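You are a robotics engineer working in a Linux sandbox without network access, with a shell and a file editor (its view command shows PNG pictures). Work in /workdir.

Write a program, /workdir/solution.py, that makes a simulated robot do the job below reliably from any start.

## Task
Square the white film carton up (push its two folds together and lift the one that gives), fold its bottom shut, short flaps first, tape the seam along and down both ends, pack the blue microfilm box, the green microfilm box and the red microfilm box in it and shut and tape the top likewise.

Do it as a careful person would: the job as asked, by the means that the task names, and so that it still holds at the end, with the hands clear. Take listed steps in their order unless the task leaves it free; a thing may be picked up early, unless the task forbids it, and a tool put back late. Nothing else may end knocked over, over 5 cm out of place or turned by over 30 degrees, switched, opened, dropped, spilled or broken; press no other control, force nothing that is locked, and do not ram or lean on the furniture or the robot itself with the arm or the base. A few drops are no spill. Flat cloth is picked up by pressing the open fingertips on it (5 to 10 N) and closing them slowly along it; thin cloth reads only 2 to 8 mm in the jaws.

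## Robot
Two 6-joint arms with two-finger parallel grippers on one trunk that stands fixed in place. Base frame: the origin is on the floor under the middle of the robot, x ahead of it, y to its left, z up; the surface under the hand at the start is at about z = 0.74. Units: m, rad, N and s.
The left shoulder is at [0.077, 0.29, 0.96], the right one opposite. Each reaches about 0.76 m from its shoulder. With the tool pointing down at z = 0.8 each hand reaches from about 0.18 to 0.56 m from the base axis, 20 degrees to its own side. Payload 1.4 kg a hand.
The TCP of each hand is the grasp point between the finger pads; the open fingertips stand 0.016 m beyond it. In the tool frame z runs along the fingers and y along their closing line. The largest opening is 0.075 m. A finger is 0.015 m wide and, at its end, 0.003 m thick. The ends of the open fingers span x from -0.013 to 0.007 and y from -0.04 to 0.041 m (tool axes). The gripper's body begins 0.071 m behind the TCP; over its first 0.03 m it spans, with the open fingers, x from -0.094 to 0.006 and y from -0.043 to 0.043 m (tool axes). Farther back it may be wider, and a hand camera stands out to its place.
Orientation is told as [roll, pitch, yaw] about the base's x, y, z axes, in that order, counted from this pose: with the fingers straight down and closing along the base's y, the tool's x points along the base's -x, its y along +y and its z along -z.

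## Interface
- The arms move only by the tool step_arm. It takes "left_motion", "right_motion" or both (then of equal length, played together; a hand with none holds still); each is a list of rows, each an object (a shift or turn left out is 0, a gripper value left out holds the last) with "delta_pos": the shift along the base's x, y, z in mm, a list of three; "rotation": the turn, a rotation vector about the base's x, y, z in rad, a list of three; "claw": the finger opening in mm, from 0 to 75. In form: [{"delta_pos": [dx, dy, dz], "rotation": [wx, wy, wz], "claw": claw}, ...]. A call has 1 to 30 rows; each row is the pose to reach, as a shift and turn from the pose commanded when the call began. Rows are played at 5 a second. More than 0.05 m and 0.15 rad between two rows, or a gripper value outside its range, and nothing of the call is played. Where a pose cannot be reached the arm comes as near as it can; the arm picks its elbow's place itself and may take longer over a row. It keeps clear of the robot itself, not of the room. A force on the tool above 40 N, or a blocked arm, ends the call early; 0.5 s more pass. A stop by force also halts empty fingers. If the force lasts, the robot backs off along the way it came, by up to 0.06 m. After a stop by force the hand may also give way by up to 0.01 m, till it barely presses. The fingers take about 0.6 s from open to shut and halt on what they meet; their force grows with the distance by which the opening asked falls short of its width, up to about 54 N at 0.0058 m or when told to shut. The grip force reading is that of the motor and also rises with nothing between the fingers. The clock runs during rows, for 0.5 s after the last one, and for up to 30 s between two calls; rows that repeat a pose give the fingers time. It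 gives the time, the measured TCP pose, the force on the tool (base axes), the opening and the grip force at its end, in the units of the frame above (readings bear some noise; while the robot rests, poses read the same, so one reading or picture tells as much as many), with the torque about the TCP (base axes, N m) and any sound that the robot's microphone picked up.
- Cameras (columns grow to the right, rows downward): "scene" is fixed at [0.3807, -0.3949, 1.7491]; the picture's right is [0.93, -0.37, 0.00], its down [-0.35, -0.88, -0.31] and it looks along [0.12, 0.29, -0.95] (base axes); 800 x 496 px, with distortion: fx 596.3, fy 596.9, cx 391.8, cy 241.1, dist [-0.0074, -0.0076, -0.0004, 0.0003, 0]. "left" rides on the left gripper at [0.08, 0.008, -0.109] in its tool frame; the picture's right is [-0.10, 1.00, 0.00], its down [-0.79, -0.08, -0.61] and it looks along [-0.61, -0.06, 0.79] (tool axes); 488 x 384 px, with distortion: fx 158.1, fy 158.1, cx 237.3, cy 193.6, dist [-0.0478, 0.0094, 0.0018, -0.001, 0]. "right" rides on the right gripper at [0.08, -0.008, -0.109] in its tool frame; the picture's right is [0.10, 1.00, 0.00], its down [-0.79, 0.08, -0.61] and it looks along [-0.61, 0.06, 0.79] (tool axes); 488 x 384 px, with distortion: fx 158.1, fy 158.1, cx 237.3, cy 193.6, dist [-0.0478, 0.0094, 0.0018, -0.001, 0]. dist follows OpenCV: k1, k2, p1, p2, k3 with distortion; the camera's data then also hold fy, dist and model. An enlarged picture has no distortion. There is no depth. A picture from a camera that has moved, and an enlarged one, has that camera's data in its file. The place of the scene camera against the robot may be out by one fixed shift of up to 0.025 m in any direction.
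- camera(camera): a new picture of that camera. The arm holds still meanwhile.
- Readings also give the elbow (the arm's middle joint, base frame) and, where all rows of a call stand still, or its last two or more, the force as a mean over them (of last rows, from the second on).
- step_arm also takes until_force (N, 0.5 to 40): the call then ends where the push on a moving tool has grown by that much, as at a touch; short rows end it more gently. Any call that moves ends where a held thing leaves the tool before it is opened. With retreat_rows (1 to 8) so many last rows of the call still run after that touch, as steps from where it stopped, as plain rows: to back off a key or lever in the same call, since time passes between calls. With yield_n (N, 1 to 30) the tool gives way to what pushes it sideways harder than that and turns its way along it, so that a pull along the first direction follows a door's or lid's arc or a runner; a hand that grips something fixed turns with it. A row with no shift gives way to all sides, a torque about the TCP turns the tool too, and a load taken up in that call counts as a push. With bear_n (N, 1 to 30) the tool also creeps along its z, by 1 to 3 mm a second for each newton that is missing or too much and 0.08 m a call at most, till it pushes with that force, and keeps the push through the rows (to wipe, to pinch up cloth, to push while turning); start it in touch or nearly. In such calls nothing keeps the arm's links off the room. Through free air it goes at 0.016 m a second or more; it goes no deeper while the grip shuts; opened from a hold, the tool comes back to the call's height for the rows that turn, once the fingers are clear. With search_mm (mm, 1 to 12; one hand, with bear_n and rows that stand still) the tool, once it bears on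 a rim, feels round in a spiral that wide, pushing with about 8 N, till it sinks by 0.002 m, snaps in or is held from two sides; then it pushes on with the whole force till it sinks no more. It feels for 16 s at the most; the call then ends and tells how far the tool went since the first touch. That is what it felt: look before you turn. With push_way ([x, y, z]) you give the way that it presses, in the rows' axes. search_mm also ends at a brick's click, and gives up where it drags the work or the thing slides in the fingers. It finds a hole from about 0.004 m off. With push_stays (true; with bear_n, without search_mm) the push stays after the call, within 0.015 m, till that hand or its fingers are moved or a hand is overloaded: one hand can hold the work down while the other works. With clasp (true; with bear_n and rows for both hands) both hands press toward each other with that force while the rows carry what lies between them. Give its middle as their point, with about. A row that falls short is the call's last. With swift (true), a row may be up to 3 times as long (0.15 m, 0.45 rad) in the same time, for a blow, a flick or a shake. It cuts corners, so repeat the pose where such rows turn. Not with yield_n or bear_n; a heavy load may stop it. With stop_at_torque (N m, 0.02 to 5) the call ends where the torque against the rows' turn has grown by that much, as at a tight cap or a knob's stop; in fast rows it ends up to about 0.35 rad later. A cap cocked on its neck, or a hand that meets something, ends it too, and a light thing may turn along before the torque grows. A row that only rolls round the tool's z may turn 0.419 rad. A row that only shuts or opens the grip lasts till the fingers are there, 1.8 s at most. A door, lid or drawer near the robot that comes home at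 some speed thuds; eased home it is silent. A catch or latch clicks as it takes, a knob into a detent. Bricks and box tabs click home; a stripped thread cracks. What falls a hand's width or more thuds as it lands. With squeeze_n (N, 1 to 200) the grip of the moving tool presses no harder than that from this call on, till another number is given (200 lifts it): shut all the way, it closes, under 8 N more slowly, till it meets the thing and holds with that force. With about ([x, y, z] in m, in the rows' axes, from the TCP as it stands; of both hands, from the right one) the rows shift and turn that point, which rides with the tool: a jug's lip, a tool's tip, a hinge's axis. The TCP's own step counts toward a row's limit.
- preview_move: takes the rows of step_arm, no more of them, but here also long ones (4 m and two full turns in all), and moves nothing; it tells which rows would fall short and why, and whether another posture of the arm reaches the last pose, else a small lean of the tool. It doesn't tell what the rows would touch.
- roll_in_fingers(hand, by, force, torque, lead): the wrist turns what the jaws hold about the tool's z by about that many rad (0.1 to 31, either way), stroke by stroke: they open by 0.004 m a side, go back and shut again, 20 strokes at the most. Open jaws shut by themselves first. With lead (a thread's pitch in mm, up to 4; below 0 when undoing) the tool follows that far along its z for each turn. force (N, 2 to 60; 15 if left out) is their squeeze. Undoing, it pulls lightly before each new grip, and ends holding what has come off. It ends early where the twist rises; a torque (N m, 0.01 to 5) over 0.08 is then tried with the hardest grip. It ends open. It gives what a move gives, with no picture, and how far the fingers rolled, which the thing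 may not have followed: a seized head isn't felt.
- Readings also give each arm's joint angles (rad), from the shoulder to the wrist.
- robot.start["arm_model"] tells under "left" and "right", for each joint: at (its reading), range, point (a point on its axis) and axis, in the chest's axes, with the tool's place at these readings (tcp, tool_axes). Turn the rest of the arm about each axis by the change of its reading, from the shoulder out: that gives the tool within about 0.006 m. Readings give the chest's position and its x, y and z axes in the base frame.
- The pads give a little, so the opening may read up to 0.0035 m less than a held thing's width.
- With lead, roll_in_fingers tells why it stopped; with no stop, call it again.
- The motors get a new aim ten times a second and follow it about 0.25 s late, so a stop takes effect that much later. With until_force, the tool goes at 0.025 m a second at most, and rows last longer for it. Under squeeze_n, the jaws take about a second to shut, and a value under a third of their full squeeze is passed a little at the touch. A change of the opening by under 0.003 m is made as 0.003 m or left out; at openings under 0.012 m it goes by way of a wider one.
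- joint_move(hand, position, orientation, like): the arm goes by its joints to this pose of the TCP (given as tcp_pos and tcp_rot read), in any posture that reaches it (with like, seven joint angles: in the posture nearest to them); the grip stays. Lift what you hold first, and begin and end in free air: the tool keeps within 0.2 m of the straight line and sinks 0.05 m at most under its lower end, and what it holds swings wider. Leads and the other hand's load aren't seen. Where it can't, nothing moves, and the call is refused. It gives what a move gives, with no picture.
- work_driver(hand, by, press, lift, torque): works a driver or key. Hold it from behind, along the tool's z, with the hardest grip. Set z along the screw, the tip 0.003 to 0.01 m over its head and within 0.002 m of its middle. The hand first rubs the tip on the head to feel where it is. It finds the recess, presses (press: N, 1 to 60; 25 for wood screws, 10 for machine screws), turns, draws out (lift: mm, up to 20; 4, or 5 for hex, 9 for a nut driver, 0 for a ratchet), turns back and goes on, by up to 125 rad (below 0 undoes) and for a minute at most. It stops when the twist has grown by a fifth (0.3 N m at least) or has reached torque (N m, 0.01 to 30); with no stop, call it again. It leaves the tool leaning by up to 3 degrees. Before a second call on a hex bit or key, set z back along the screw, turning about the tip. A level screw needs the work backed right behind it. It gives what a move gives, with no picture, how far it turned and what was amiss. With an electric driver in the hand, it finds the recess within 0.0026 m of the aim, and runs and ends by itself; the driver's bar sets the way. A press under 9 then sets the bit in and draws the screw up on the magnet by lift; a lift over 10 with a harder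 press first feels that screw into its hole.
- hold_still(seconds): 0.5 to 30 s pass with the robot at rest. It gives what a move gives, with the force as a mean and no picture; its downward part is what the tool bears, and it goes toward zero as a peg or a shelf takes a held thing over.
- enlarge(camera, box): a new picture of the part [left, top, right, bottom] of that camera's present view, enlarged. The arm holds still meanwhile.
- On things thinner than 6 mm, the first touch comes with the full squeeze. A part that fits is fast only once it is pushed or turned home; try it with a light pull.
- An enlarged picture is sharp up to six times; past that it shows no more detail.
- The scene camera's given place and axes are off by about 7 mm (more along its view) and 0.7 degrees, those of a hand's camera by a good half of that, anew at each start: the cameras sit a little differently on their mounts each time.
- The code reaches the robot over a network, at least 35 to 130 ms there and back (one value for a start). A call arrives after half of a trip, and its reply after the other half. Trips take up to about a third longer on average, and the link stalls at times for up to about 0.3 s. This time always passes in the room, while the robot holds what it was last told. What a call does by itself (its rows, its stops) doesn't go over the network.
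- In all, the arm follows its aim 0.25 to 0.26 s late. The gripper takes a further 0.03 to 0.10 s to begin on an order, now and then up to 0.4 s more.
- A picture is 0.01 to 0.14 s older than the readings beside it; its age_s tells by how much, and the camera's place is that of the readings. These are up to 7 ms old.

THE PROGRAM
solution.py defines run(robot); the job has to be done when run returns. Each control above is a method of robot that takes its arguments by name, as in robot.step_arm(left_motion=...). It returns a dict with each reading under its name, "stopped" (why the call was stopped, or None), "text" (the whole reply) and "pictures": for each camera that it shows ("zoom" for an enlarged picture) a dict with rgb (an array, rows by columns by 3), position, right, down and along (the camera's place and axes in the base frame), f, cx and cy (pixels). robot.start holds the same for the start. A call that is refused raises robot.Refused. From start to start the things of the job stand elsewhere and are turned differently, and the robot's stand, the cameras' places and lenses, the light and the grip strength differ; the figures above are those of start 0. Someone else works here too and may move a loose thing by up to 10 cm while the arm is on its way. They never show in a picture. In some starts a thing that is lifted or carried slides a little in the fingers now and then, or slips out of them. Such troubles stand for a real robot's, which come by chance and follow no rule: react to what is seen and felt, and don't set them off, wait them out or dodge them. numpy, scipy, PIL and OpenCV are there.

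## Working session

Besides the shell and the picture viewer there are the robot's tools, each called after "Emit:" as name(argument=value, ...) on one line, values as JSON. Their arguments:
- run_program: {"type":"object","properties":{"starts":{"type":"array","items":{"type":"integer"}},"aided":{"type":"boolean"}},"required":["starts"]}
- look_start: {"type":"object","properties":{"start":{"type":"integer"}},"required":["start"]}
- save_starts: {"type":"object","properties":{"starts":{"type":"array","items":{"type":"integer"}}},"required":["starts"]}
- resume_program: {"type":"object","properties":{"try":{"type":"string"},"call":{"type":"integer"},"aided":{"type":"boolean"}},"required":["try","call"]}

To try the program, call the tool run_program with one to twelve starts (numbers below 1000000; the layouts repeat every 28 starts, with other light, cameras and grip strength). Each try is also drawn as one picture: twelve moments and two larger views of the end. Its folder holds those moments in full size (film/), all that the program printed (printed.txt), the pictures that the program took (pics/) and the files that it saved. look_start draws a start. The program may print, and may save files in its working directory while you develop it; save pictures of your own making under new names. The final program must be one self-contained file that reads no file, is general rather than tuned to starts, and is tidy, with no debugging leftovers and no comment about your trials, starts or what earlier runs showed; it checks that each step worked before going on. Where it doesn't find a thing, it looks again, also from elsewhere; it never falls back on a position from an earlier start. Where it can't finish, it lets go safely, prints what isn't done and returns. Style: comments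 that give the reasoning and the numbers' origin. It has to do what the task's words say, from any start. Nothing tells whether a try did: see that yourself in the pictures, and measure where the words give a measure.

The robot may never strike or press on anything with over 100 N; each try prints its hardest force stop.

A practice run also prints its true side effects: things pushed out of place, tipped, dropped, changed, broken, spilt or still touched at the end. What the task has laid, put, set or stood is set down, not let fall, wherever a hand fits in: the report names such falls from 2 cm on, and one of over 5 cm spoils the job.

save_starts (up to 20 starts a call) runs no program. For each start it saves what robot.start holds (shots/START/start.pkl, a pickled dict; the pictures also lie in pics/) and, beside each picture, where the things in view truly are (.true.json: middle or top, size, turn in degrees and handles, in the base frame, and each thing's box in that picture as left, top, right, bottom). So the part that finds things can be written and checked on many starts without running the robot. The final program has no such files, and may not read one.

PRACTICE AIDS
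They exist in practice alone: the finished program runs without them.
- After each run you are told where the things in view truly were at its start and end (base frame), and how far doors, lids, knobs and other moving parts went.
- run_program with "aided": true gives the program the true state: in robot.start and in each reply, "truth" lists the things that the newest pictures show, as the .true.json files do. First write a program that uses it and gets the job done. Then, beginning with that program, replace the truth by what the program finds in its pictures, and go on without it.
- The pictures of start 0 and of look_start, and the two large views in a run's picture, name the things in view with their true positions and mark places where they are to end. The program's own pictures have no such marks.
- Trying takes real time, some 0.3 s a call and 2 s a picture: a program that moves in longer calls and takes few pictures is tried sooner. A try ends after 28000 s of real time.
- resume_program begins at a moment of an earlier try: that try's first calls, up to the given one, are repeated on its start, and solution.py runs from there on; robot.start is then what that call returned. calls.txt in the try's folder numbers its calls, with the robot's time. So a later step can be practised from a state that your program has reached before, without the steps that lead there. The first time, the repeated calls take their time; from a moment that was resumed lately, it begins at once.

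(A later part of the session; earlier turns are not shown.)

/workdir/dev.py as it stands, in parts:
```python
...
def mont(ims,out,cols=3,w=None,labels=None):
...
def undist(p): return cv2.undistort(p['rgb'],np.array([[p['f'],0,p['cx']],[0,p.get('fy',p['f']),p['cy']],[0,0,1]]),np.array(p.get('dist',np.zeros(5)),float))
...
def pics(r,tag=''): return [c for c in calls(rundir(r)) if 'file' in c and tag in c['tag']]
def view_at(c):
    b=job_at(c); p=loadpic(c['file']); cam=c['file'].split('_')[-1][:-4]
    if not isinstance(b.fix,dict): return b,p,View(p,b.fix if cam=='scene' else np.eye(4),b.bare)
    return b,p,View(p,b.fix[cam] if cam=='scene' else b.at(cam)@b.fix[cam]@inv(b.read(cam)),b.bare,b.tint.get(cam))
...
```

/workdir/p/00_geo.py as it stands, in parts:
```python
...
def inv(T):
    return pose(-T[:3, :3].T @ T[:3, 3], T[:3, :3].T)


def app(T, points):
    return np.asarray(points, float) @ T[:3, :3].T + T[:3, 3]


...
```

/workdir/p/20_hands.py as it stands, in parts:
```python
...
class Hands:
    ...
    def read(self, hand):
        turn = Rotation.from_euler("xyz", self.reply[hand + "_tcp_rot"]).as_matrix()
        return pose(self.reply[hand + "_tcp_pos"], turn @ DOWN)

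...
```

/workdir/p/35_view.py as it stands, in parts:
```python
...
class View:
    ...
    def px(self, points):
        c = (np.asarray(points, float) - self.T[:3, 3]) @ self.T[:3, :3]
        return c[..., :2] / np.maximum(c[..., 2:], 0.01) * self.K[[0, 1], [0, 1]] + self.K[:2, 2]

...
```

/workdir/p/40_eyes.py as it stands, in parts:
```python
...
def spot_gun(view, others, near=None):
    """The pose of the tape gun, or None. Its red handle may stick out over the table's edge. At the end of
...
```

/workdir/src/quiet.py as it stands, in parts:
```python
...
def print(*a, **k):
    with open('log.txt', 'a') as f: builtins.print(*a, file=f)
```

```bash
cd /workdir && for d in runs/08[5-9]* runs/09* runs/10*; do grep -h "^Trouble" $d/printed.txt 2>/dev/null | sed "s/^/$(basename $d) /" | cut -c1-150 | uniq -c; done; sed -n '/== 2/,/== 3/p' runs/107_start164/log.txt | cut -c1-200;  sed -n '/== 12/,$p' runs/107_start168/log.txt | grep -v "roller\|rip" | cut -c1-200 | head -24
```

```text
      1 085_start1 Trouble with moving the boxes aside: a move was cut short: out of reach.
      1 085_start1 Trouble with squaring the carton: the carton has not stayed square.
      3 085_start1 Trouble with taping the bottom: the roller does not meet the carton.
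      3 085_start2 Trouble with standing it bottom up: a flap is not between the fingers.
      1 085_start5 Trouble with folding the bottom shut: the carton is not seen as it should be.
      3 085_start6 Trouble with folding the bottom shut: a flap is not between the fingers.
      1 088_start102 Trouble with taping the top: a move was cut short: stopped in row 24 (left hand): the force on the tool passed its limit at 40 N (the rea
      1 088_start102 Trouble with taping the top: a move was cut short: stopped in row 17 (left hand): the force on the tool passed its limit at 40 N (the rea
      2 088_start102 Trouble with taping the top: no grip reaches the tape gun.
      1 088_start103 Trouble with taping the bottom: the tape has not taken all along.
      1 088_start104 Trouble with squaring the carton: a move was cut short: out of reach.
      3 088_start104 Trouble with taping the top: a move was cut short: out of reach.
      1 088_start104 Trouble with taping the top: a pose is out of the right arm's reach.
      1 088_start105 Trouble with taping the bottom: a move was cut short: stopped in row 4 (right hand): the held thing left the tool; the commanded pose is 
      3 088_start105 Trouble with taping the bottom: the tape has not taken all along.
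      4 088_start113 Trouble with taping the top: the tape has not taken all along.
      4 088_start114 Trouble with taping the bottom: the tape gun is not to be seen.
      4 092_start110 Trouble with taping the top: the tape has not taken all along.
      1 092_start116 Trouble with taping the top: the tape has not taken all along.
      4 094_start101 Trouble with folding the top shut: min() iterable argument is empty.
      1 095_start108 Trouble with squaring the carton: Can't pickle <class '<run_path>.Carton'>: import of module '<run_path>' failed.
      1 095_start117 Trouble with squaring the carton: Can't pickle <class '<run_path>.Carton'>: import of module '<run_path>' failed.
      2 095_start118 Trouble with moving the boxes aside: the red box could not be gripped.
      1 095_start118 Trouble with moving the boxes aside: the table is not in view.
      1 095_start118 Trouble with squaring the carton: Can't pickle <class '<run_path>.Carton'>: import of module '<run_path>' failed.
      1 095_start119 Trouble with squaring the carton: Can't pickle <class '<run_path>.Carton'>: import of module '<run_path>' failed.
      1 095_start120 Trouble with squaring the carton: Can't pickle <class '<run_path>.Carton'>: import of module '<run_path>' failed.
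      1 095_start121 Trouble with squaring the carton: Can't pickle <class '<run_path>.Carton'>: import of module '<run_path>' failed.
      4 095_start122 Trouble with moving the tape gun aside: no grip reaches the tape gun.
      4 095_start123 Trouble with moving the tape gun aside: no grip reaches the tape gun.
      4 096_start125 Trouble with putting the tape gun back: the tape gun could not be gripped.
      4 098_start126 Trouble with finding the things: a pose is out of the left arm's reach.
      1 098_start148 Trouble with packing the boxes: the carton has moved.
      4 099_start147 Trouble with moving the tape gun aside: no grip reaches the tape gun.
      4 102_start153 Trouble with moving the boxes aside: the red box could not be gripped.
      1 102_start158 Trouble with taping the top: the tape has not taken all along.
      3 102_start158 Trouble with taping the top: the right arm does not get where it should.
      1 102_start160 Trouble with packing the boxes: the red box does not go down into the carton.
      1 102_start160 Trouble with taping the top: the tape has not taken all along.
      1 102_start162 Trouble with taping the top: a move was cut short: stopped in row 21 (right hand): the held thing left the tool.
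      3 102_start162 Trouble with taping the top: no grip reaches the tape gun.
      4 103_start153 Trouble with moving the boxes aside: the red box could not be gripped.
      4 103_start158 Trouble with taping the top: the right arm does not get where it should.
      1 103_start162 Trouble with taping the bottom: the left arm does not get where it should.
      2 105_start160 Trouble with squaring the carton: the carton has not stayed square.
      1 107_start160 Trouble with moving the boxes aside: the red box could not be gripped.
      1 107_start160 Trouble with taping the bottom: the tape gun has slipped too far in the fingers.
      1 107_start160 Trouble with taping the bottom: a move was cut short: stopped in row 6 (right hand): the held thing left the tool.
      1 107_start160 Trouble with taping the bottom: a pose is out of reach.
      1 107_start160 Trouble with taping the bottom: the tape gun has slipped too far in the fingers.
      1 107_start160 Trouble with taping the bottom: a pose is out of reach.
      1 107_start164 Trouble with moving the boxes aside: a move was cut short: stopped in row 5 (left hand): the held thing left the tool.
      1 107_start168 Trouble with taping the top: a move was cut short: stopped in row 28 (right hand): the held thing left the tool.
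      5 107_start168 Trouble with putting the tape gun back: no grip reaches the tape gun.
== 2 moving the boxes aside t=152 cpu=17
    take blue [ 0.295  0.194 -2.925] [ 0.292  0.198 -2.915]
    width 0.0392
    landed 0.0 [-0.1, -1.0, 14.1]
    set blue [0.28  0.35  1.571] [0.285 0.351 1.588]
    take green [0.455 0.165 1.467] [0.459 0.166 1.454]
    width 0.0395
      195.1 STOP stopped in row 5 (left hand): the held thing left the tool; the commanded pose is now the measured one
    TROUBLE moving the boxes aside a move was cut short: stopped in row 5 (left hand): the held thing left the tool
    carton [ 0.413 -0.143 -0.041] 2.0 False 1.0 0.0
    take green [0.444 0.214 1.467] [0.448 0.216 1.501]
    width 0.0392
    landed 0.0 [0.3, -0.6, 11.9]
    set green [0.365 0.35  1.571] [0.37  0.35  1.587]
    take red [ 0.472  0.072 -3.025] [ 0.472  0.073 -3.005]
    width 0.0395
    landed 0.0 [5.1, -0.5, 3.8]
    set red [0.45  0.35  1.571] [0.454 0.351 1.601]
    C [0.408, -0.156, 0.742] yaw -94.0 tilt 0 | b [0.297, 0.341, 0.789] -91 | g [0.381, 0.337, 0.789] -92 | r [0.465, 0.333, 0.789] -92 | G [0.335, -0.681, 0.769] 27
== 3 squaring the carton t=260 cpu=26
== 12 taping the top t=1042 cpu=38
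      side 1.0 [0.8  0.83] [ 0.356 -0.669  0.525]
    take gun [ 0.358 -0.67   0.534] [ 0.356 -0.669  0.525]
    width 0.0218
    check 0.0 0.0 0
    slip [ 0. -0. -1.] ('true centre, handle', array([-1., -1.,  1.]), array([-95., -15.,   4.]))
    felt 
    slip [ 1. -0. -1.] ('true centre, handle', array([ 1., -0.,  0.]), array([-92., -18.,   2.]))
    felt 
    down left [-0.021  0.062  0.   ]
    slip [-1.  0. -0.] ('true centre, handle', array([ 1., -6., -4.]), array([-93., -24.,  -4.]))
    felt 
      1187.5 heard: snap
      1194.1 STOP stopped in row 28 (right hand): the held thing left the tool; the commanded pose is now the measured one
    TROUBLE taping the top a move was cut short: stopped in row 28 (right hand): the held thing left the tool
    carton [ 0.449 -0.168  0.052] 90.0 True 1.0 0.0
    carton [ 0.449 -0.168  0.052] 90.0 True 1.0 0.0
    covered 1.0
    C [0.543, -0.166, 0.8] yaw -87.0 tilt 90 bab=90 bat=90 frb=90 frt=90 leb=90 let=90 lew=91 rib=90 rit=90 | b [0.43, -0.233, 0.796] 2 | g [0.437, -0.17, 0.792] 2 | r [0.439, -0.109, 0.796] -178 | G 
== 13 putting the tape gun back t=1200 cpu=40
      side 1.0 [0.54 0.07] [ 0.609 -0.7    2.189]
      side -1.0 [0.  0.6] [ 0.677 -0.763 -0.493]
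      side 1.0 [0.57 0.66] [ 0.608 -0.695  2.196]
      side -1.0 [-0.11  0.77] [ 0.68  -0.799 -0.945]
```

```bash
cd /workdir && cat > t1.py <<'EOF'
exec(open('dev.py').read())
def rectify(v,im,G,z,k=2200):
    xs=np.arange(-0.02,0.19,1/k); ys=np.arange(0.08,-0.09,-1/k)
    P=np.dstack([*np.meshgrid(xs,ys),np.full((len(ys),len(xs)),z)]); uv=v.px(app(G,P.reshape(-1,3))).reshape(len(ys),len(xs),2).astype(np.float32)
    o=cv2.remap(im,uv[...,0],uv[...,1],cv2.INTER_CUBIC)
    for x in np.arange(0,0.19,0.02):
        for y in np.arange(-0.08,0.08,0.02): cv2.circle(o,(int((x+0.02)*k),int((0.08-y)*k)),1 if y or 1 else 2,(0,255,0) if abs(y)>1e-6 and abs(x-0.1)>1e-6 else (255,255,0),-1)
    return o
ims=[]
for r in ('107_start165','107_start169','107_start166'):
    C=[c for c in pics(r) if c['file'].endswith('right.png') and 'gun' in c['tag']]
    for c in C[:2]:
        b,p,v=view_at(c); G=spot_gun(v,[],b.loose['gun'])
        print(c['file'],app(inv(G),v.T[:3,3]))
        ims.append(rectify(v,undist(p),G,0.025))
mont(ims,'a.jpg',cols=2)
EOF
python3 t1.py
```

```text
      side 1.0 [0.77 0.93] [ 0.59  -0.536  0.09 ]
/workdir/runs/107_start165/pics/095_right.png [-0.193 -0.022  0.141]
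      side 1.0 [0.7  0.89] [ 0.36  -0.67   0.524]
/workdir/runs/107_start165/pics/108_right.png [-0.195 -0.02   0.139]
      side 1.0 [0.78 0.93] [ 0.59  -0.534  0.393]
/workdir/runs/107_start169/pics/090_right.png [-0.229 -0.026  0.11 ]
      side 1.0 [0.73 0.91] [ 0.399 -0.667  0.524]
/workdir/runs/107_start169/pics/104_right.png [-0.228 -0.027  0.107]
      side 1.0 [0.62 0.91] [ 0.448 -0.527  0.615]
/workdir/runs/107_start166/pics/091_right.png [ 0.011 -0.007  0.167]
      side 1.0 [0.63 0.96] [ 0.357 -0.671  0.545]
/workdir/runs/107_start166/pics/105_right.png [ 0.013 -0.014  0.165]
```

View /workdir/v/a.jpg

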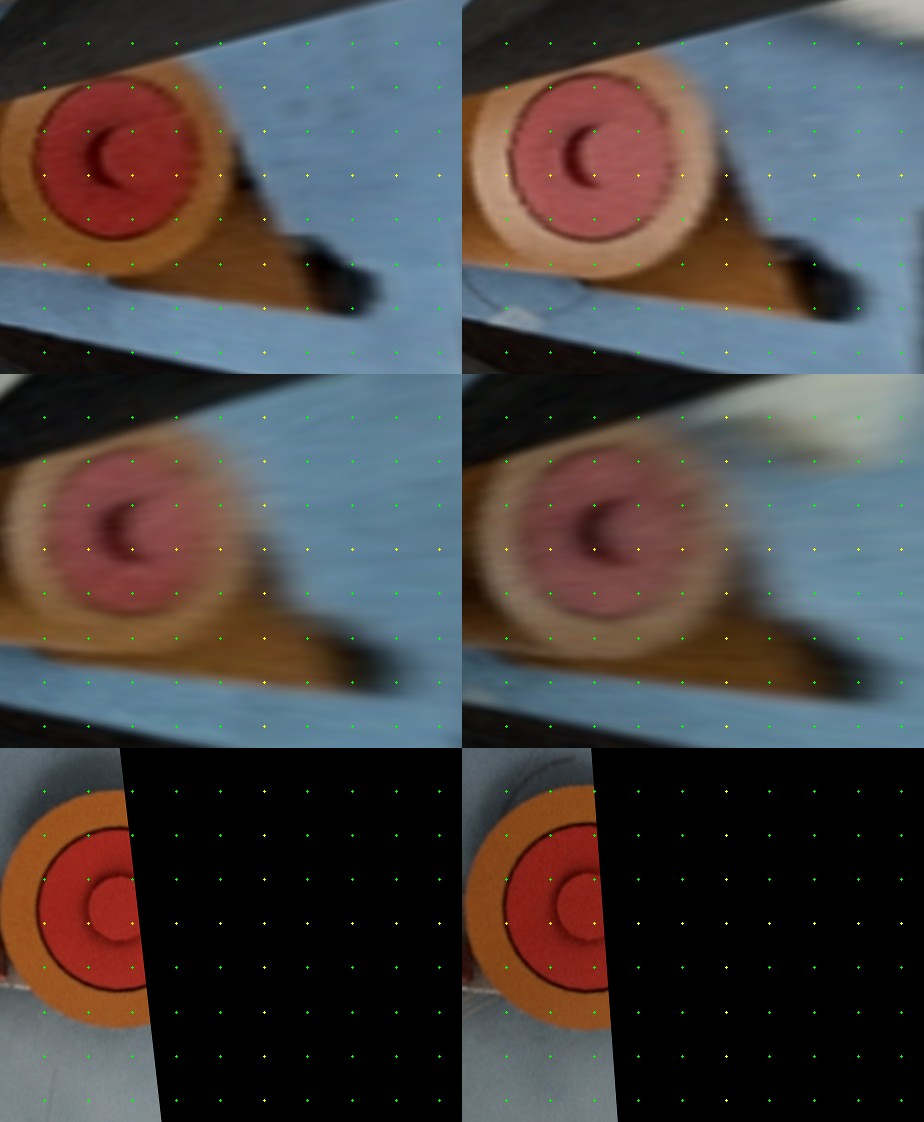

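```bash
cd /workdir && wc -l p/*.py && cat p/60_job.py
```

```text
   119 p/00_geo.py
   179 p/10_arm.py
   219 p/20_hands.py
   200 p/30_things.py
   214 p/35_view.py
    77 p/37_fit.py
   328 p/40_eyes.py
   196 p/50_carry.py
   107 p/55_tape.py
   608 p/60_job.py
  2247 total


# ---------------------------------------------------------------- the job

BENCH_Y = -0.16         # the carton is taped here, where the right hand can lead the gun round both ends
PACK_Y = 0.09           # and packed here, where the left hand reaches straight down into all of it
SLOTS = (-0.062, 0, 0.062)     # along the carton: room for a finger between boxes, and for the gripper at the ends
CARTON_WEIGHT = 1.2
CLEAR_Y = 0.27          # while it is squared, the carton leans out to y = 0.245


class Job(Carrier):
    def __init__(self, robot):
        super().__init__(robot)
        self.packed = []
        self.levels = 3 * CARD, 0.0        # of the flat carton and of the table, as the fingertips feel them

    def flat_place(self):
        """Flat, the carton is 0.286 m deep; that fits between the table's edge and the leaflet."""
        return flat_pose(max(0.46, self.front + 0.15), BENCH_Y, 0, TABLE)

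    def standing_place(self):
        """A turn of 3 degrees keeps both arms away from their joints' stops while folding and taping."""
        return flat_pose(max(0.45, self.front + 0.1), BENCH_Y, rad(3), TABLE)

    def packing_place(self):
        return flat_pose(max(0.39, self.front + 0.1), PACK_Y, 0, TABLE)

    def survey(self):
        if not self.calibrated:
            self.calibrate()
        view = self.view()
        self.read_table(view)
        seen = {colour: spot_box(view, colour) for colour in COLOURS}
        self.loose = {colour: T for colour, T in seen.items() if T is not None}
        self.find_carton()
        for name in KINDS:
            if name not in self.loose:
                self.find(name)

    def park_gun(self):
        """Lay the gun out of the right arm's way, and turned so that it can be taken for taping."""
        self.bring_gun(self.free("gun", [flat_pose(max(0.36, self.front + 0.06), y, rad(yaw), TABLE + GUN_HALF[2])
                                         for y in (-0.67, -0.65, -0.63) for yaw in (30, 40)], 0.015))

    def park_boxes(self):
        """Stand the boxes where they leave room for the work, and can be taken from straight above."""
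        carton = Carton(self.packing_place(), True, lower=SHUT)
        # A straight hand reaches 0.55 m out; a deep stand leaves just room for three boxes in a row.
        first = max(self.front + 0.028, 0.28)
        xs = np.arange(first, 0.551, min(0.085, (0.55 - first) / 2))
        row = [flat_pose(x, y, rad(yaw), TABLE + BOX[2]) for between_them in (0, 0.02, 0.04, 0.06)
               for y in (0.35, 0.33, 0.4, 0.45) for x in xs + between_them for yaw in (90, 270)]

        def parked(colour, T):
            later = Room({**{name: box for name, box in self.obstacles().items()
                             if not name.startswith((colour, "carton"))}, **carton.plates()})
            corners = block(T, BOX)
            return (corners[:, 1].min() > CLEAR_Y and corners[:, 1].max() < self.left_edge + 0.01
                    and any(self.fits(colour, T, grip, later, 0.004) for grip in PACKING_GRIPS))

        for _ in range(6):
            for colour in COLOURS:
                if colour not in self.packed and colour not in self.loose:
                    self.find(colour)
            waiting = [c for c in COLOURS if c not in self.packed and not parked(c, self.loose[c])]
            if not waiting:
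                return
            plans = []
            for colour in waiting:
                places = [T for T in self.free(colour, row, 0.03) if parked(colour, T)]
                if plan := self.plan_shift(colour, self.loose[colour], BOX_GRIPS, [places]):
                    plans.append((plan[0], self.loose[colour][1, 3], colour, places))
            if not plans:
                del self.loose[waiting[0]]
                raise Failed("no grip reaches the %s box" % waiting[0])
            _, _, colour, places = max(plans)      # the one with the most room round it, and of those the leftmost
            self.shift(colour, BOX_GRIPS, [places])
        raise Failed("the boxes are still in the way")

    def drag(self):
        """Slide the flat carton to the bench under a fingertip of each hand."""
        goal = self.flat_place()
        for _ in range(4):
            self.look()
            start = self.carton.place
            shift, turn = apart(start, goal)
            if shift < 0.022 and turn < rad(6):
                return

            def tip(hand, place, height, force=0.0):
                point = app(place, [-0.03, spots[hand], height])
                out = (point - self.arm[hand].point[0]) * [1, 1, 0]
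                lean = np.interp(np.linalg.norm(out), [0.4, 0.56, 0.6], [0, rad(22), rad(28)])
                T = tip_pose(point, axes(unit(out) * math.sin(lean) - EZ * math.cos(lean), -out))
                return self.pushing(hand, T, -force * EZ)

            # If the left hand can't reach it yet, the right one begins alone, on the carton's middle.
            spots = {"left": 0.07, "right": -0.2}
            if math.dist(app(start, [-0.03, 0.07, 0])[:2], self.arm["left"].point[0, :2]) > 0.6:
                spots = {"right": -WIDE}
            for hand in spots:
                self.travel(hand, tip(hand, start, 0.05), 0.0)
            self.check_carton()
            self.go(**{h: tip(h, start, 0.012) for h in spots}, step=0.01)
            self.go(**{h: tip(h, start, 0.004, 5) for h in spots}, step=0.004, rest=2)
            ends = {h: goal @ inv(start) @ self.at(h) for h in spots}
            self.go(**{h: [tip(h, between(start, goal, f), 0.004, 5) for f in np.linspace(0.1, 1, 10)] for h in spots},
                    step=0.012, rest=2)
            self.catch_up(ends)
            self.carton.place = goal
            self.go(**{h: raised(self.at(h), 0.04) for h in spots}, step=0.01)
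        raise Failed("the flat carton does not follow the fingers")

    def look(self):
        view = self.find_carton()
        self.check_boxes(view)
        return view

    def square(self):
        """The left fingertip holds the lower layer by the ledge where its long flap sticks out, 4 mm
        beyond the short flap above. The right one pushes the right fold toward the left one and, as it
        gives, lifts it along its arc. A crease only keeps 90 degrees after a bend to 135 held for 25 s."""
        if abs(self.carton.square - 90) <= 10:
            return
        if self.carton.square == FLAT:
            self.drag()
        place = self.carton.place

        def left(x, z):
            return place @ tip_pose([x, 0, z], leaning(1, 10, 28))

        def right(point, angle=0):
            tilt = np.interp(angle, [0, 50, 90, 170], [0.25, 0.6, 0.7, 0.4])
            pitch = np.interp(angle, [90, 130], [0.4, 0.2])        # its camera has to pass the left wrist
            return place @ tip_pose(point, rot(EX, tilt) @ rot(EY, -pitch) @ DOWN, (0, 0.003, 0.016))

        def arc(angle, r=0.155):
            way = rot(EX, -rad(angle))
            return right([0, -LONG, 0.003] + way @ [0, -r, -np.interp(angle, [0, 20], [-low, 0.004])], angle)

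        self.travel("left", left(-0.11 if self.carton.square == FLAT else -0.165, 0.04), 0.0)
        self.travel("right", right([0, -0.308, 0.04]), 0.0)
        self.check_carton()
        if self.carton.square == FLAT:
            # The fingertips are not quite where they are read, so both feel for their level first.
            self.go(left(-0.11, 0.022), right([0, -0.308, 0.014]), step=0.01)
            self.go(self.pushing("left", left(-0.11, 0.013), -12 * EZ), right([0, -0.308, -0.008]), step=0.004, rest=1)
            self.levels = app(self.at("left"), TIP)[2] - TABLE, app(self.at("right"), (0, 0.003, 0.016))[2] - TABLE
            log("    levels", *self.levels, app(inv(place) @ self.at("left"), TIP))  #D
            self.move("left", left(-0.11, self.levels[0] + 0.01), step=0.01)
        top, low = self.levels
        self.move("left", [left(-0.165, top + 0.01), left(-0.165, top - 0.004)], step=0.01)
        # It slides in till it nudges the short flap's edge. The ledge lies 7 mm below the top, the table 10.5 mm.
        for x in (-0.134, -0.127, -0.12):
            self.move("left", left(x, top - 0.004), step=0.004)
            self.go(left(x + 0.002, top - 0.02), right([0, -0.303, low + 0.002]), step=0.004)
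            log("    ledge", app(inv(place) @ self.at("left"), TIP) - top * EZ)  #D
            if app(self.at("left"), TIP)[2] - TABLE > top - 0.009:
                break
        self.maybe = [replace(self.carton, square=angle) for angle in (90, 80, 100, 65, 45, 25, FLAT)]
        self.move("right", [arc(angle) for angle in (*range(0, 20, 2), *range(20, 136, 5))], step=0.01)
        self.wait(25)
        self.move("right", [arc(angle) for angle in range(130, 74, -5)] + [arc(65, 0.2)])
        self.move("left", [left(-0.15, top + 0.03), left(-0.19, top + 0.06)], step=0.015)
        self.carton.square = 90.0
        self.withdraw("left")
        self.look()
        if abs(self.carton.square - 90) > 10:
            raise Failed("the carton has not stayed square")

    def stand_up(self, goal):
        """Raise the lying carton by its upper long flap, so that the end that faced the robot points up.
        That is mostly a roll of the wrist. Its far lower edge slides toward the robot meanwhile."""
        if self.carton.standing:
            return
        after = replace(self.carton, place=goal, standing=True, square=90.0)
        depth = after.middle()[2, 3] - TABLE
        start = self.carton.place @ pose([depth, -2 * WIDE * math.cos(rad(self.carton.square)), 0])

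        def grip(angle, slant):
            edge = between(start, goal @ pose(-(WIDE + CARD) * EX), np.interp(angle, [10, 65], [0, 1]))
            middle = edge @ pose(EZ * np.interp(angle, [0, 10, 70, 90], [0, 0.008, 0.008, 0]), rot(EY, rad(angle - 90)))
            # The wrist's pitch ends short of the lying flap's level, so at first it bends that a little.
            return middle @ pose([WIDE + CARD, 0, depth]) @ edge_grip(slant, np.interp(angle, [0, 45], [22, 0]))

        def way(slant):
            poses = [grip(angle, slant) for angle in range(0, 91, 5)]
            return [moved(poses[0], -0.04 * start[:3, 0])] + poses + [moved(poses[-1], [0, 0.03, 0.035])]

        poses = max(map(way, range(55, 81, 5)), key=lambda poses: min(map(self.arm["left"].slack, poses)))
        self.withdraw("right")
        self.travel("left", poses[0], 0.055, margin=0.015)
        self.check_carton()
        self.move("left", poses[1], step=0.01)
        self.grip_flaps("left")
        self.maybe = [after, replace(self.carton, place=moved(self.carton.place, -0.1 * EX))]
        self.move("left", [self.pushing("left", T, CARTON_WEIGHT / 2 * EZ) for T in poses[2:-2]] + [poses[-2]],
                  step=0.012, turn=0.045, rest=2)
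        self.jaws("left", 0.024)
        self.move("left", poses[-1], step=0.012)
        self.carton = after
        self.look()
        if not self.carton.standing:
            raise Failed("the carton has fallen back")

    def carry_carton(self, goal):
        """Set the standing carton at goal, by its two open short flaps."""
        weight = CARTON_WEIGHT + sum(KINDS[colour].weight for colour in self.packed)

        def grips(carton, lift=0.0):
            return [self.pushing(h, raised(carton.middle() @ flap_grip(SIDE[h]), lift),
                                 (lift > 0) * weight / 2 * EZ, (0, 0, 0)) for h in HANDS]

        for _ in range(3):
            shift, turn = apart(self.carton.place, goal)
            if shift < 0.018 and turn < rad(4):
                return
            before, after = self.carton, replace(self.carton, place=goal)
            for hand, T in zip(HANDS, grips(before)):
                self.travel(hand, backed(T, 0.055), 0.055, margin=0.015)
            self.check_carton()
            self.go(*grips(before), step=0.012)
            self.grip_flaps(*HANDS)
            self.go(*map(list, zip(grips(before, 0.01), grips(after, 0.01))), step=0.012, turn=0.05, rest=1)
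            self.go(*grips(after), step=0.005, rest=1)
            self.go(claw=dict.fromkeys(HANDS, 0.03), rest=3)
            self.go(*[backed(self.aim[h], 0.055) for h in HANDS], step=0.02)
            self.carton = after
            self.look()
        raise Failed("the carton does not stay where it is set down")

    def grip_flaps(self, *hands):
        self.go(claw=dict.fromkeys(hands, 0.0), rest=2, squeeze_n=30)
        self.wait(0.5)
        self.check_flaps(*hands)

    def check_flaps(self, *hands):
        """A flap reads 3 mm in the jaws; less if it has slid out, more if it has jammed and prises them open."""
        log("    flap", *[self.width(h) for h in hands])  #D
        if not all(0.0012 < self.width(h) < 0.006 for h in hands):
            raise Failed("a flap is not squarely between the fingers")

    def push_over(self):
        """Push the taped carton to the middle of the table, with two spread fingertips on its right end."""
        def tips(place, gap):
            return place @ tip_pose([0, -LONG - CARD - gap, 0.15], leaning(-1, 40, 20))

        start = self.carton.place
        goal = flat_pose(start[0, 3], 0, 0, TABLE)
        if start[1, 3] > -0.025:
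            return
        self.travel("right", tips(start, 0.035), JAWS_OPEN, margin=0.018)
        self.check_carton()
        self.move("right", [tips(start, 0.004), tips(goal, 0.002)], step=0.008, rest=1)
        self.move("right", tips(goal, 0.035), step=0.015)
        self.carton.place = goal
        self.look()

    def lay_down(self):
        """Lay the carton on its far side, so that its open flaps face the robot. With those under it there
        is nothing to grip, so it is clasped between two fingertips on its end walls. They are set off its
        centre of mass, so that it swings most of the way round when lifted; lowering it about its far
        edge does the rest."""
        if not self.carton.standing:
            return
        self.push_over()
        carton, goal = self.carton, flat_pose(max(0.51, self.front + 0.155), 0, 0, TABLE)
        pivot = np.array([-0.068, 0, 0.15])
        span = 2 * (LONG + CARD)

        def tips(axle, turn, press=0.0, lift=0.0, back=0.0):
            # The wrists have only just the range for this slant, and less of it farther apart.
            slant = 77 - 150 * back
            return [self.pushing(h, axle @ pose(SIDE[h] * (span / 2 + back) * EY) @ clasp(SIDE[h], slant, turn),
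                                 lift * EZ - SIDE[h] * press * axle[:3, 1]) for h in HANDS]

        def carry(axles, turn, step):
            self.go(*map(list, zip(*[tips(axle, turn, 10, CARTON_WEIGHT / 2) for axle in axles])), step=step, rest=2)

        axle = carton.place @ pose(pivot)
< truncated lines 294-326 >
...the flaps themselves keep it square."""
        def tips(shape, *angles):
            return [[self.carton.top() @ shape(SIDE[h], angle) for angle in angles] for h in HANDS]

        if self.carton.upper[1] < 20:
            for hand, (T,) in zip(HANDS, tips(fork, -16)):
                self.travel(hand, backed(T, 0.06), FORK, margin=0.015)
            self.check_carton()
            self.go(*tips(fork, -16, *range(-5, 56, 5)), step=0.012)
            self.wait(8)
            self.view()  #D
            self.go(*tips(fork, *range(50, 14, -5)))
            self.go(*[backed(self.aim[h], 0.055) for h in HANDS], step=0.02)
            self.carton.upper = (0, 25, 0, 25)
            self.look()
        for hand, (T,) in zip(HANDS, tips(creaser, 0)):
            self.travel(hand, T, 0.0, margin=0.015)
        self.check_carton()
        self.go(*tips(creaser, *np.linspace(10, most, 12)))
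        self.wait(12)
        self.go(*tips(creaser, *np.linspace(most, 45, 7)))
        self.go(*[raised(T, 0.05) for T, in tips(creaser, 40)])
        self.carton.upper = (0, 52, 0, 52)

    def close(self):
        """Shut the upper flaps, the short ones first. The left hand stays on them till they are taped."""
        if self.carton.upper == OPEN:
            self.carry_carton(self.standing_place())
        if self.carton.upper[1] < 50:
            self.crease(108 if self.carton.lower == OPEN else 100)        # with boxes inside they go no deeper
        self.look()
        top = self.carton.top()
        if not self.carton.taped:
            self.fold_far_flap(top)
            if self.carton.upper[0] < 20:
                self.crease_near_flap(top)
        self.hold_lid(top)

    def check_down(self, hand, top):
        """The fingertips are as low as the lid only if the flap under them is shut."""
        tip = app(inv(top) @ self.at(hand), TIP)
        log("    down", hand, tip)  #D
        if not -0.008 < tip[2] < CARD + 0.008:
            raise Failed("a long flap is not shut")

    def swing(self, top, side, first, last):
        """Fold the long flap that the left jaws hold from one angle to another."""
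        angles = np.linspace(first, last, abs(last - first) // 5 + 1)[1:]
        self.move("left", [top @ long_grip(side, angle) for angle in angles])
        self.check_flaps("left")

    def fold_far_flap(self, top):
        """The left hand folds it over the short flaps, and the right one takes over and keeps it down.
        It jams on the edge of a short flap that is still 10 mm up, so at first these are held down."""
        near, _, far, _ = self.carton.upper
        self.travel("left", top @ backed(long_grip(1, far), 0.06), 0.042, margin=0.018)
        if far < 35:
            self.travel("right", top @ presser(0.08), 0.0, margin=0.015)
        self.check_carton()
        if far < 35:
            self.move("right", self.pushing("right", top @ presser(-0.003), -4.5 * EZ), step=0.01, rest=1)
        self.move("left", top @ long_grip(1, far), step=0.01)
        self.grip_flaps("left")
        if far < 35:
            self.swing(top, 1, far, 25)
            self.swing(top, 1, 25, 45)
            self.move("right", top @ presser(0.09), step=0.02)
        self.swing(top, 1, 45, 75)
        self.carton.upper = (near, 90, 73, 90)
        # Any steeper, the flap's spring would drive the carton out from under the fingertips.
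        self.travel("right", top @ anchor(73, 0.025), 0.0, margin=0.012)
        self.move("right", self.pushing("right", top @ anchor(73), -6 * EZ), step=0.008, rest=1)
        self.jaws("left", 0.012)
        self.go(raised(top @ backed(long_grip(1, 73), 0.06), 0.004), self.pushing("right", top @ anchor(78), -8 * EZ),
                step=0.01)
        self.move("right", self.pushing("right", top @ anchor(90), -14 * EZ), step=0.006, rest=2)
        self.carton.upper = (near, 90, 90, 90)
        self.check_down("right", top)

    def crease_near_flap(self, top):
        """A fingertip can't fold a fresh long flap: it would shove the carton round instead."""
        self.travel("left", top @ backed(long_grip(-1, 0), 0.06), 0.042, margin=0.012)
        self.move("left", top @ long_grip(-1, 0), step=0.01)
        self.grip_flaps("left")
        self.swing(top, -1, 0, 75)
        self.wait(6)
        self.swing(top, -1, 75, 45)
        self.jaws("left", 0.016)
        self.move("left", top @ backed(long_grip(-1, 45), 0.06), step=0.012)
        self.carton.upper = (SPRUNG, 90, 90, 90)

    def hold_lid(self, top):
        """One left fingertip folds the near flap down, which takes 5 N; the other lands on the far one."""
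        if self.carton.taped:
            self.travel("left", top @ holder(90, 0.03), STRADDLE, margin=0.012)
            way = [(90, 0), (90, 12)]
        else:
            self.travel("left", raised(top @ holder(25), 0.03), STRADDLE, margin=0.012)
            way = [(25, 0), (36, 2), *((angle, 4.5) for angle in range(45, 91, 5)), (90, 12)]
        aims = [self.pushing("left", top @ holder(angle), -force * top[:3, :3] @ on_flap(-EX, 0, angle, 0)[2])
                for angle, force in way]
        self.move("left", aims, step=0.008, rest=2)
        self.check_down("left", top)
        self.bear("left", -15 * EZ)
        self.carton.upper = SHUT
        if not self.carton.taped:
            self.let_up("right")
            self.bear("left", -15 * EZ)
        self.find_carton(enough=0.15)          # the left arm may hide most of it
        self.check_down("left", self.carton.top())

    def tape(self):
        """Tape the seam, unless only laying the gun down went wrong, and see that it is covered."""
        if not self.carton.sealed:
            self.lead_gun()
        view = self.look()
        seam = view.px(app(self.carton.top(), [(0, y, CARD) for y in np.linspace(-0.11, 0.11, 23)])).astype(int)
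        covered = grown(view.colour["orange"], 3)[seam[:, 1], seam[:, 0]].mean()
        log("    covered", covered)  #D
        if covered < 0.85:
            self.carton.sealed = False
            raise Failed("the tape does not cover the seam")

    def lead_gun(self):
        """Lead the gun's roller up the right end wall, along the seam and down the left end wall."""
        self.park_gun()
        if "left" not in self.pressing:
            self.close()
        self.grip("gun", lambda T: TAPING_GRIP)
        park, top = self.held["right"][2], self.carton.top()
        gun = Taper(self, top)
        self.lift("right")
        wall, lid = LONG + CARD + ROLLER_R, CARD + ROLLER_R
        points = [(-wall, z, -20) for z in np.arange(-0.05, 0.04, 0.006)]
        self.travel("right", gun.tool(points[0], -0.04 * EY), margin=0.02, step=0.03)
        self.check_carton()
        gun.feel(points[0], -EY)
        felt = gun.offset[1]                   # pressing bends the arm, so the light touch tells more
        end = gun.lay(points, -EY, TAIL)
        # The flaps' cut edges would catch the roller, so it is lifted round the corners.
        gun.lead(gun.aim(end, -EY, 0.004))
        # The tail is last heard 8 mm under the edge; if it was later, the gun has slid down in the fingers.
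        gun.offset[1:] = felt, max(end[1] + 0.008, 0)
        points = [(y, lid, 15) for y in np.arange(-0.11, -0.05, 0.006)]
        gun.lead(gun.aim((-wall - 0.004, lid + 0.014, -10)), gun.aim(points[0], EZ, 0.016))
        gun.feel(points[0], EZ, start=0.006)
        end = gun.lay(points, EZ, TAIL + 2)
        # The tape now holds the flaps, and the left hand gets out of the way.
        self.carton.taped = True
        self.let_up("left")
        self.withdraw("left", 0.0)
        ys = [*np.arange(end[0] + 0.01, 0.07, 0.01), *np.arange(0.075, 0.14, 0.005)]
        end = gun.lay([(y, lid, np.interp(y, [-0.03, 0.07], [15, 80])) for y in ys], EZ, TAIL + SEAM)
        gun.offset[1] += end[0] - (LONG - 0.01)
        points = [(wall, z, 95) for z in np.arange(-0.006, -0.076, -0.008)]
        gun.lead(gun.aim((LONG - 0.01, lid + 0.012, 85)), gun.aim((wall + 0.016, lid + 0.008, 90)),
                 gun.aim(points[0], EY, 0.016))
        # The carton would slide away from the roller on its end wall, so the left hand comes back on the lid.
        self.travel("left", top @ steadier(0.025), margin=0.015)
        self.move("left", [top @ steadier(), self.pushing("left", top @ steadier(), -10 * EZ)], step=0.006, rest=1)
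        self.check_down("left", top)
        self.bear("left", -14 * EZ)
        gun.feel(points[0], EY, start=0.01)
        z = gun.lay(points, EY, 2 * TAIL + SEAM)[1] - 0.004
        # The tape parts at the blade as the gun is carried off.
        gun.lead(gun.aim((wall, z, 95), EY, 0, ROLLER_FORCE), gun.aim((wall + 0.004, z, 95)),
                 gun.aim((wall + 0.03, z + 0.01, 92)))
        self.carton.sealed = True
        self.let_up("left")
        self.withdraw("left")
        self.set_down("right", park)

    def pack(self):
        """Stand the boxes side by side across the carton. High up the arm only reaches with a leaning
        hand, and only the carton's left end; so each box goes in there and straightens on the way down."""
        for colour, y in zip(COLOURS, SLOTS):
            if colour in self.packed:
                continue
            self.carry_carton(self.packing_place())

            def choose(T):
                room = self.room([colour])
                return max(PACKING_GRIPS, key=lambda grip: self.fits(colour, T, grip, room, 0.004))

            def over(y, height):
                T = self.carton.place @ flat_pose(-0.016, y, np.pi * (grip[0, 0] > 0), 2 * CARD + BOX[2]) @ grip
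                lean = np.interp(height, [0.02, 0.22], [0, rad(28)])
                return pose(T[:3, 3] + EZ * height, rot(self.carton.place[:3, 1], -lean) @ T[:3, :3])

            self.take(colour, choose)
            grip = self.held["left"][1]
            self.travel("left", over(SLOTS[-1], 0.225), margin=0.016, step=0.03)
            self.check_carton()
            self.check_grip("left")
            way = [over(SLOTS[-1], height) for height in np.linspace(0.205, 0.025, 10)] + [over(y, 0.02)]
            self.move("left", [self.pushing("left", T) for T in way], step=0.012)
            self.lower("left", over(y, 0.001))
            log("    in", app(inv(over(y, 0)), self.at("left")[:3, 3]), self.reply["left_ft_force"])  #D
            self.check_grip("left")
            if apart(self.at("left"), over(y, 0))[0] > 0.018:
                raise Failed("the %s box does not go down into the carton" % colour)
            self.release("left")
            self.jaws("left", 0.052)
            self.packed.append(colour)
            self.move("left", [over(y, 0.045), over(SLOTS[-1], 0.06), over(SLOTS[-1], 0.15)], step=0.02)
        self.look()

    def return_gun(self):
        """A tilted hand can take the gun from farther than it can lay it flat; then it comes as near as it can."""
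        if "gun" in self.home:
            home = self.home["gun"]
            nearer = unit((self.arm["right"].point[0] - home[:3, 3]) * [1, 1, 0])

            def near(shift, turn):
                return [moved(home, nearer * shift) @ flat_pose(0, 0, rad(side * turn)) for side in (-1, 1)]

            self.bring_gun([home] + near(0.008, 6), near(0.015, 15), near(0.03, 20))
        for hand in HANDS:
            self.withdraw(hand)

    def steps(self):
        return [("finding the things", self.survey),
                ("moving the tape gun aside", self.park_gun),
                ("moving the boxes aside", self.park_boxes),
                ("squaring the carton", self.square),
                ("standing it bottom up", lambda: self.stand_up(self.standing_place())),
                ("folding the bottom shut", self.close),
                ("taping the bottom", self.tape),
                ("laying the tape gun aside", self.park_gun),
                ("laying the carton on its side", self.lay_down),
                ("standing it upright", lambda: self.stand_up(self.packing_place())),
                ("packing the boxes", self.pack),
                ("folding the top shut", self.close),
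                ("taping the top", self.tape),
                ("putting the tape gun back", self.return_gun)]

    def free_hand(self, hand):
        """Take a hand off whatever it touches, and set down what it still holds."""
        if hand in self.held and self.width(hand) < KINDS[self.held[hand][0]].width - 0.008:
            self.release(hand)
        if hand in self.pressing:
            self.let_up(hand)
        elif self.gap(hand, "") < 0.015:
            self.move(hand, self.pushing(hand, self.at(hand)), step=0.01)
            if hand not in self.held:
                self.jaws(hand, min(self.width(hand) + 0.02, JAWS_OPEN))
            self.back_off(hand)

    def let_go(self, keep_lid=False):
        """After a mishap: free both hands and bring them out of the way. The left one may stay on the lid."""
        hands = [h for h in HANDS if not (keep_lid and h in self.pressing and not self.carton.taped)]
        for hand in hands:
            with suppress(Exception):
                self.free_hand(hand)
        if "left" in hands and self.carton is not None and self.carton.upper[2] > SPRUNG and not self.carton.taped:
            self.carton.upper = (min(self.carton.upper[0], SPRUNG), 87, SPRUNG, 87)
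        for hand in 2 * hands:                 # one arm may be in the other's way the first time
            with suppress(Exception):
                if hand in self.held:
                    self.set_down(hand, self.held[hand][2])
                self.withdraw(hand)

    def attempt(self, name, step):
        """Do a step; after a mishap let go, look again and go on from what is there, in five tries at most."""
        for count in range(5):
            try:
                if count:
                    self.let_go(keep_lid=count == 1)
                    if self.calibrated:
                        self.look()
                if step not in (self.survey, self.park_gun, self.return_gun) and "left" not in self.pressing:
                    self.park_boxes()
                step()
                return True
            except Exception as trouble:       # whatever it is, the hands must not be left where they are
                print("Trouble with %s: %s." % (name, trouble))
                isinstance(trouble, Failed) or log(traceback.format_exc())  #D
                log("    TROUBLE", name, trouble)  #D
                self.view()  #D
        return False


def run(robot):
    job = Job(robot)
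    steps = job.steps()
    for k, (name, step) in enumerate(steps):
        if not job.attempt(name, step):
            job.let_go()
            if step != job.return_gun:
                with suppress(Exception):
                    job.return_gun()
                    steps.pop()
            print("Not done: %s." % "; ".join(name for name, _ in steps[k:]))
            return
    print("The carton is packed, shut and taped.")
```

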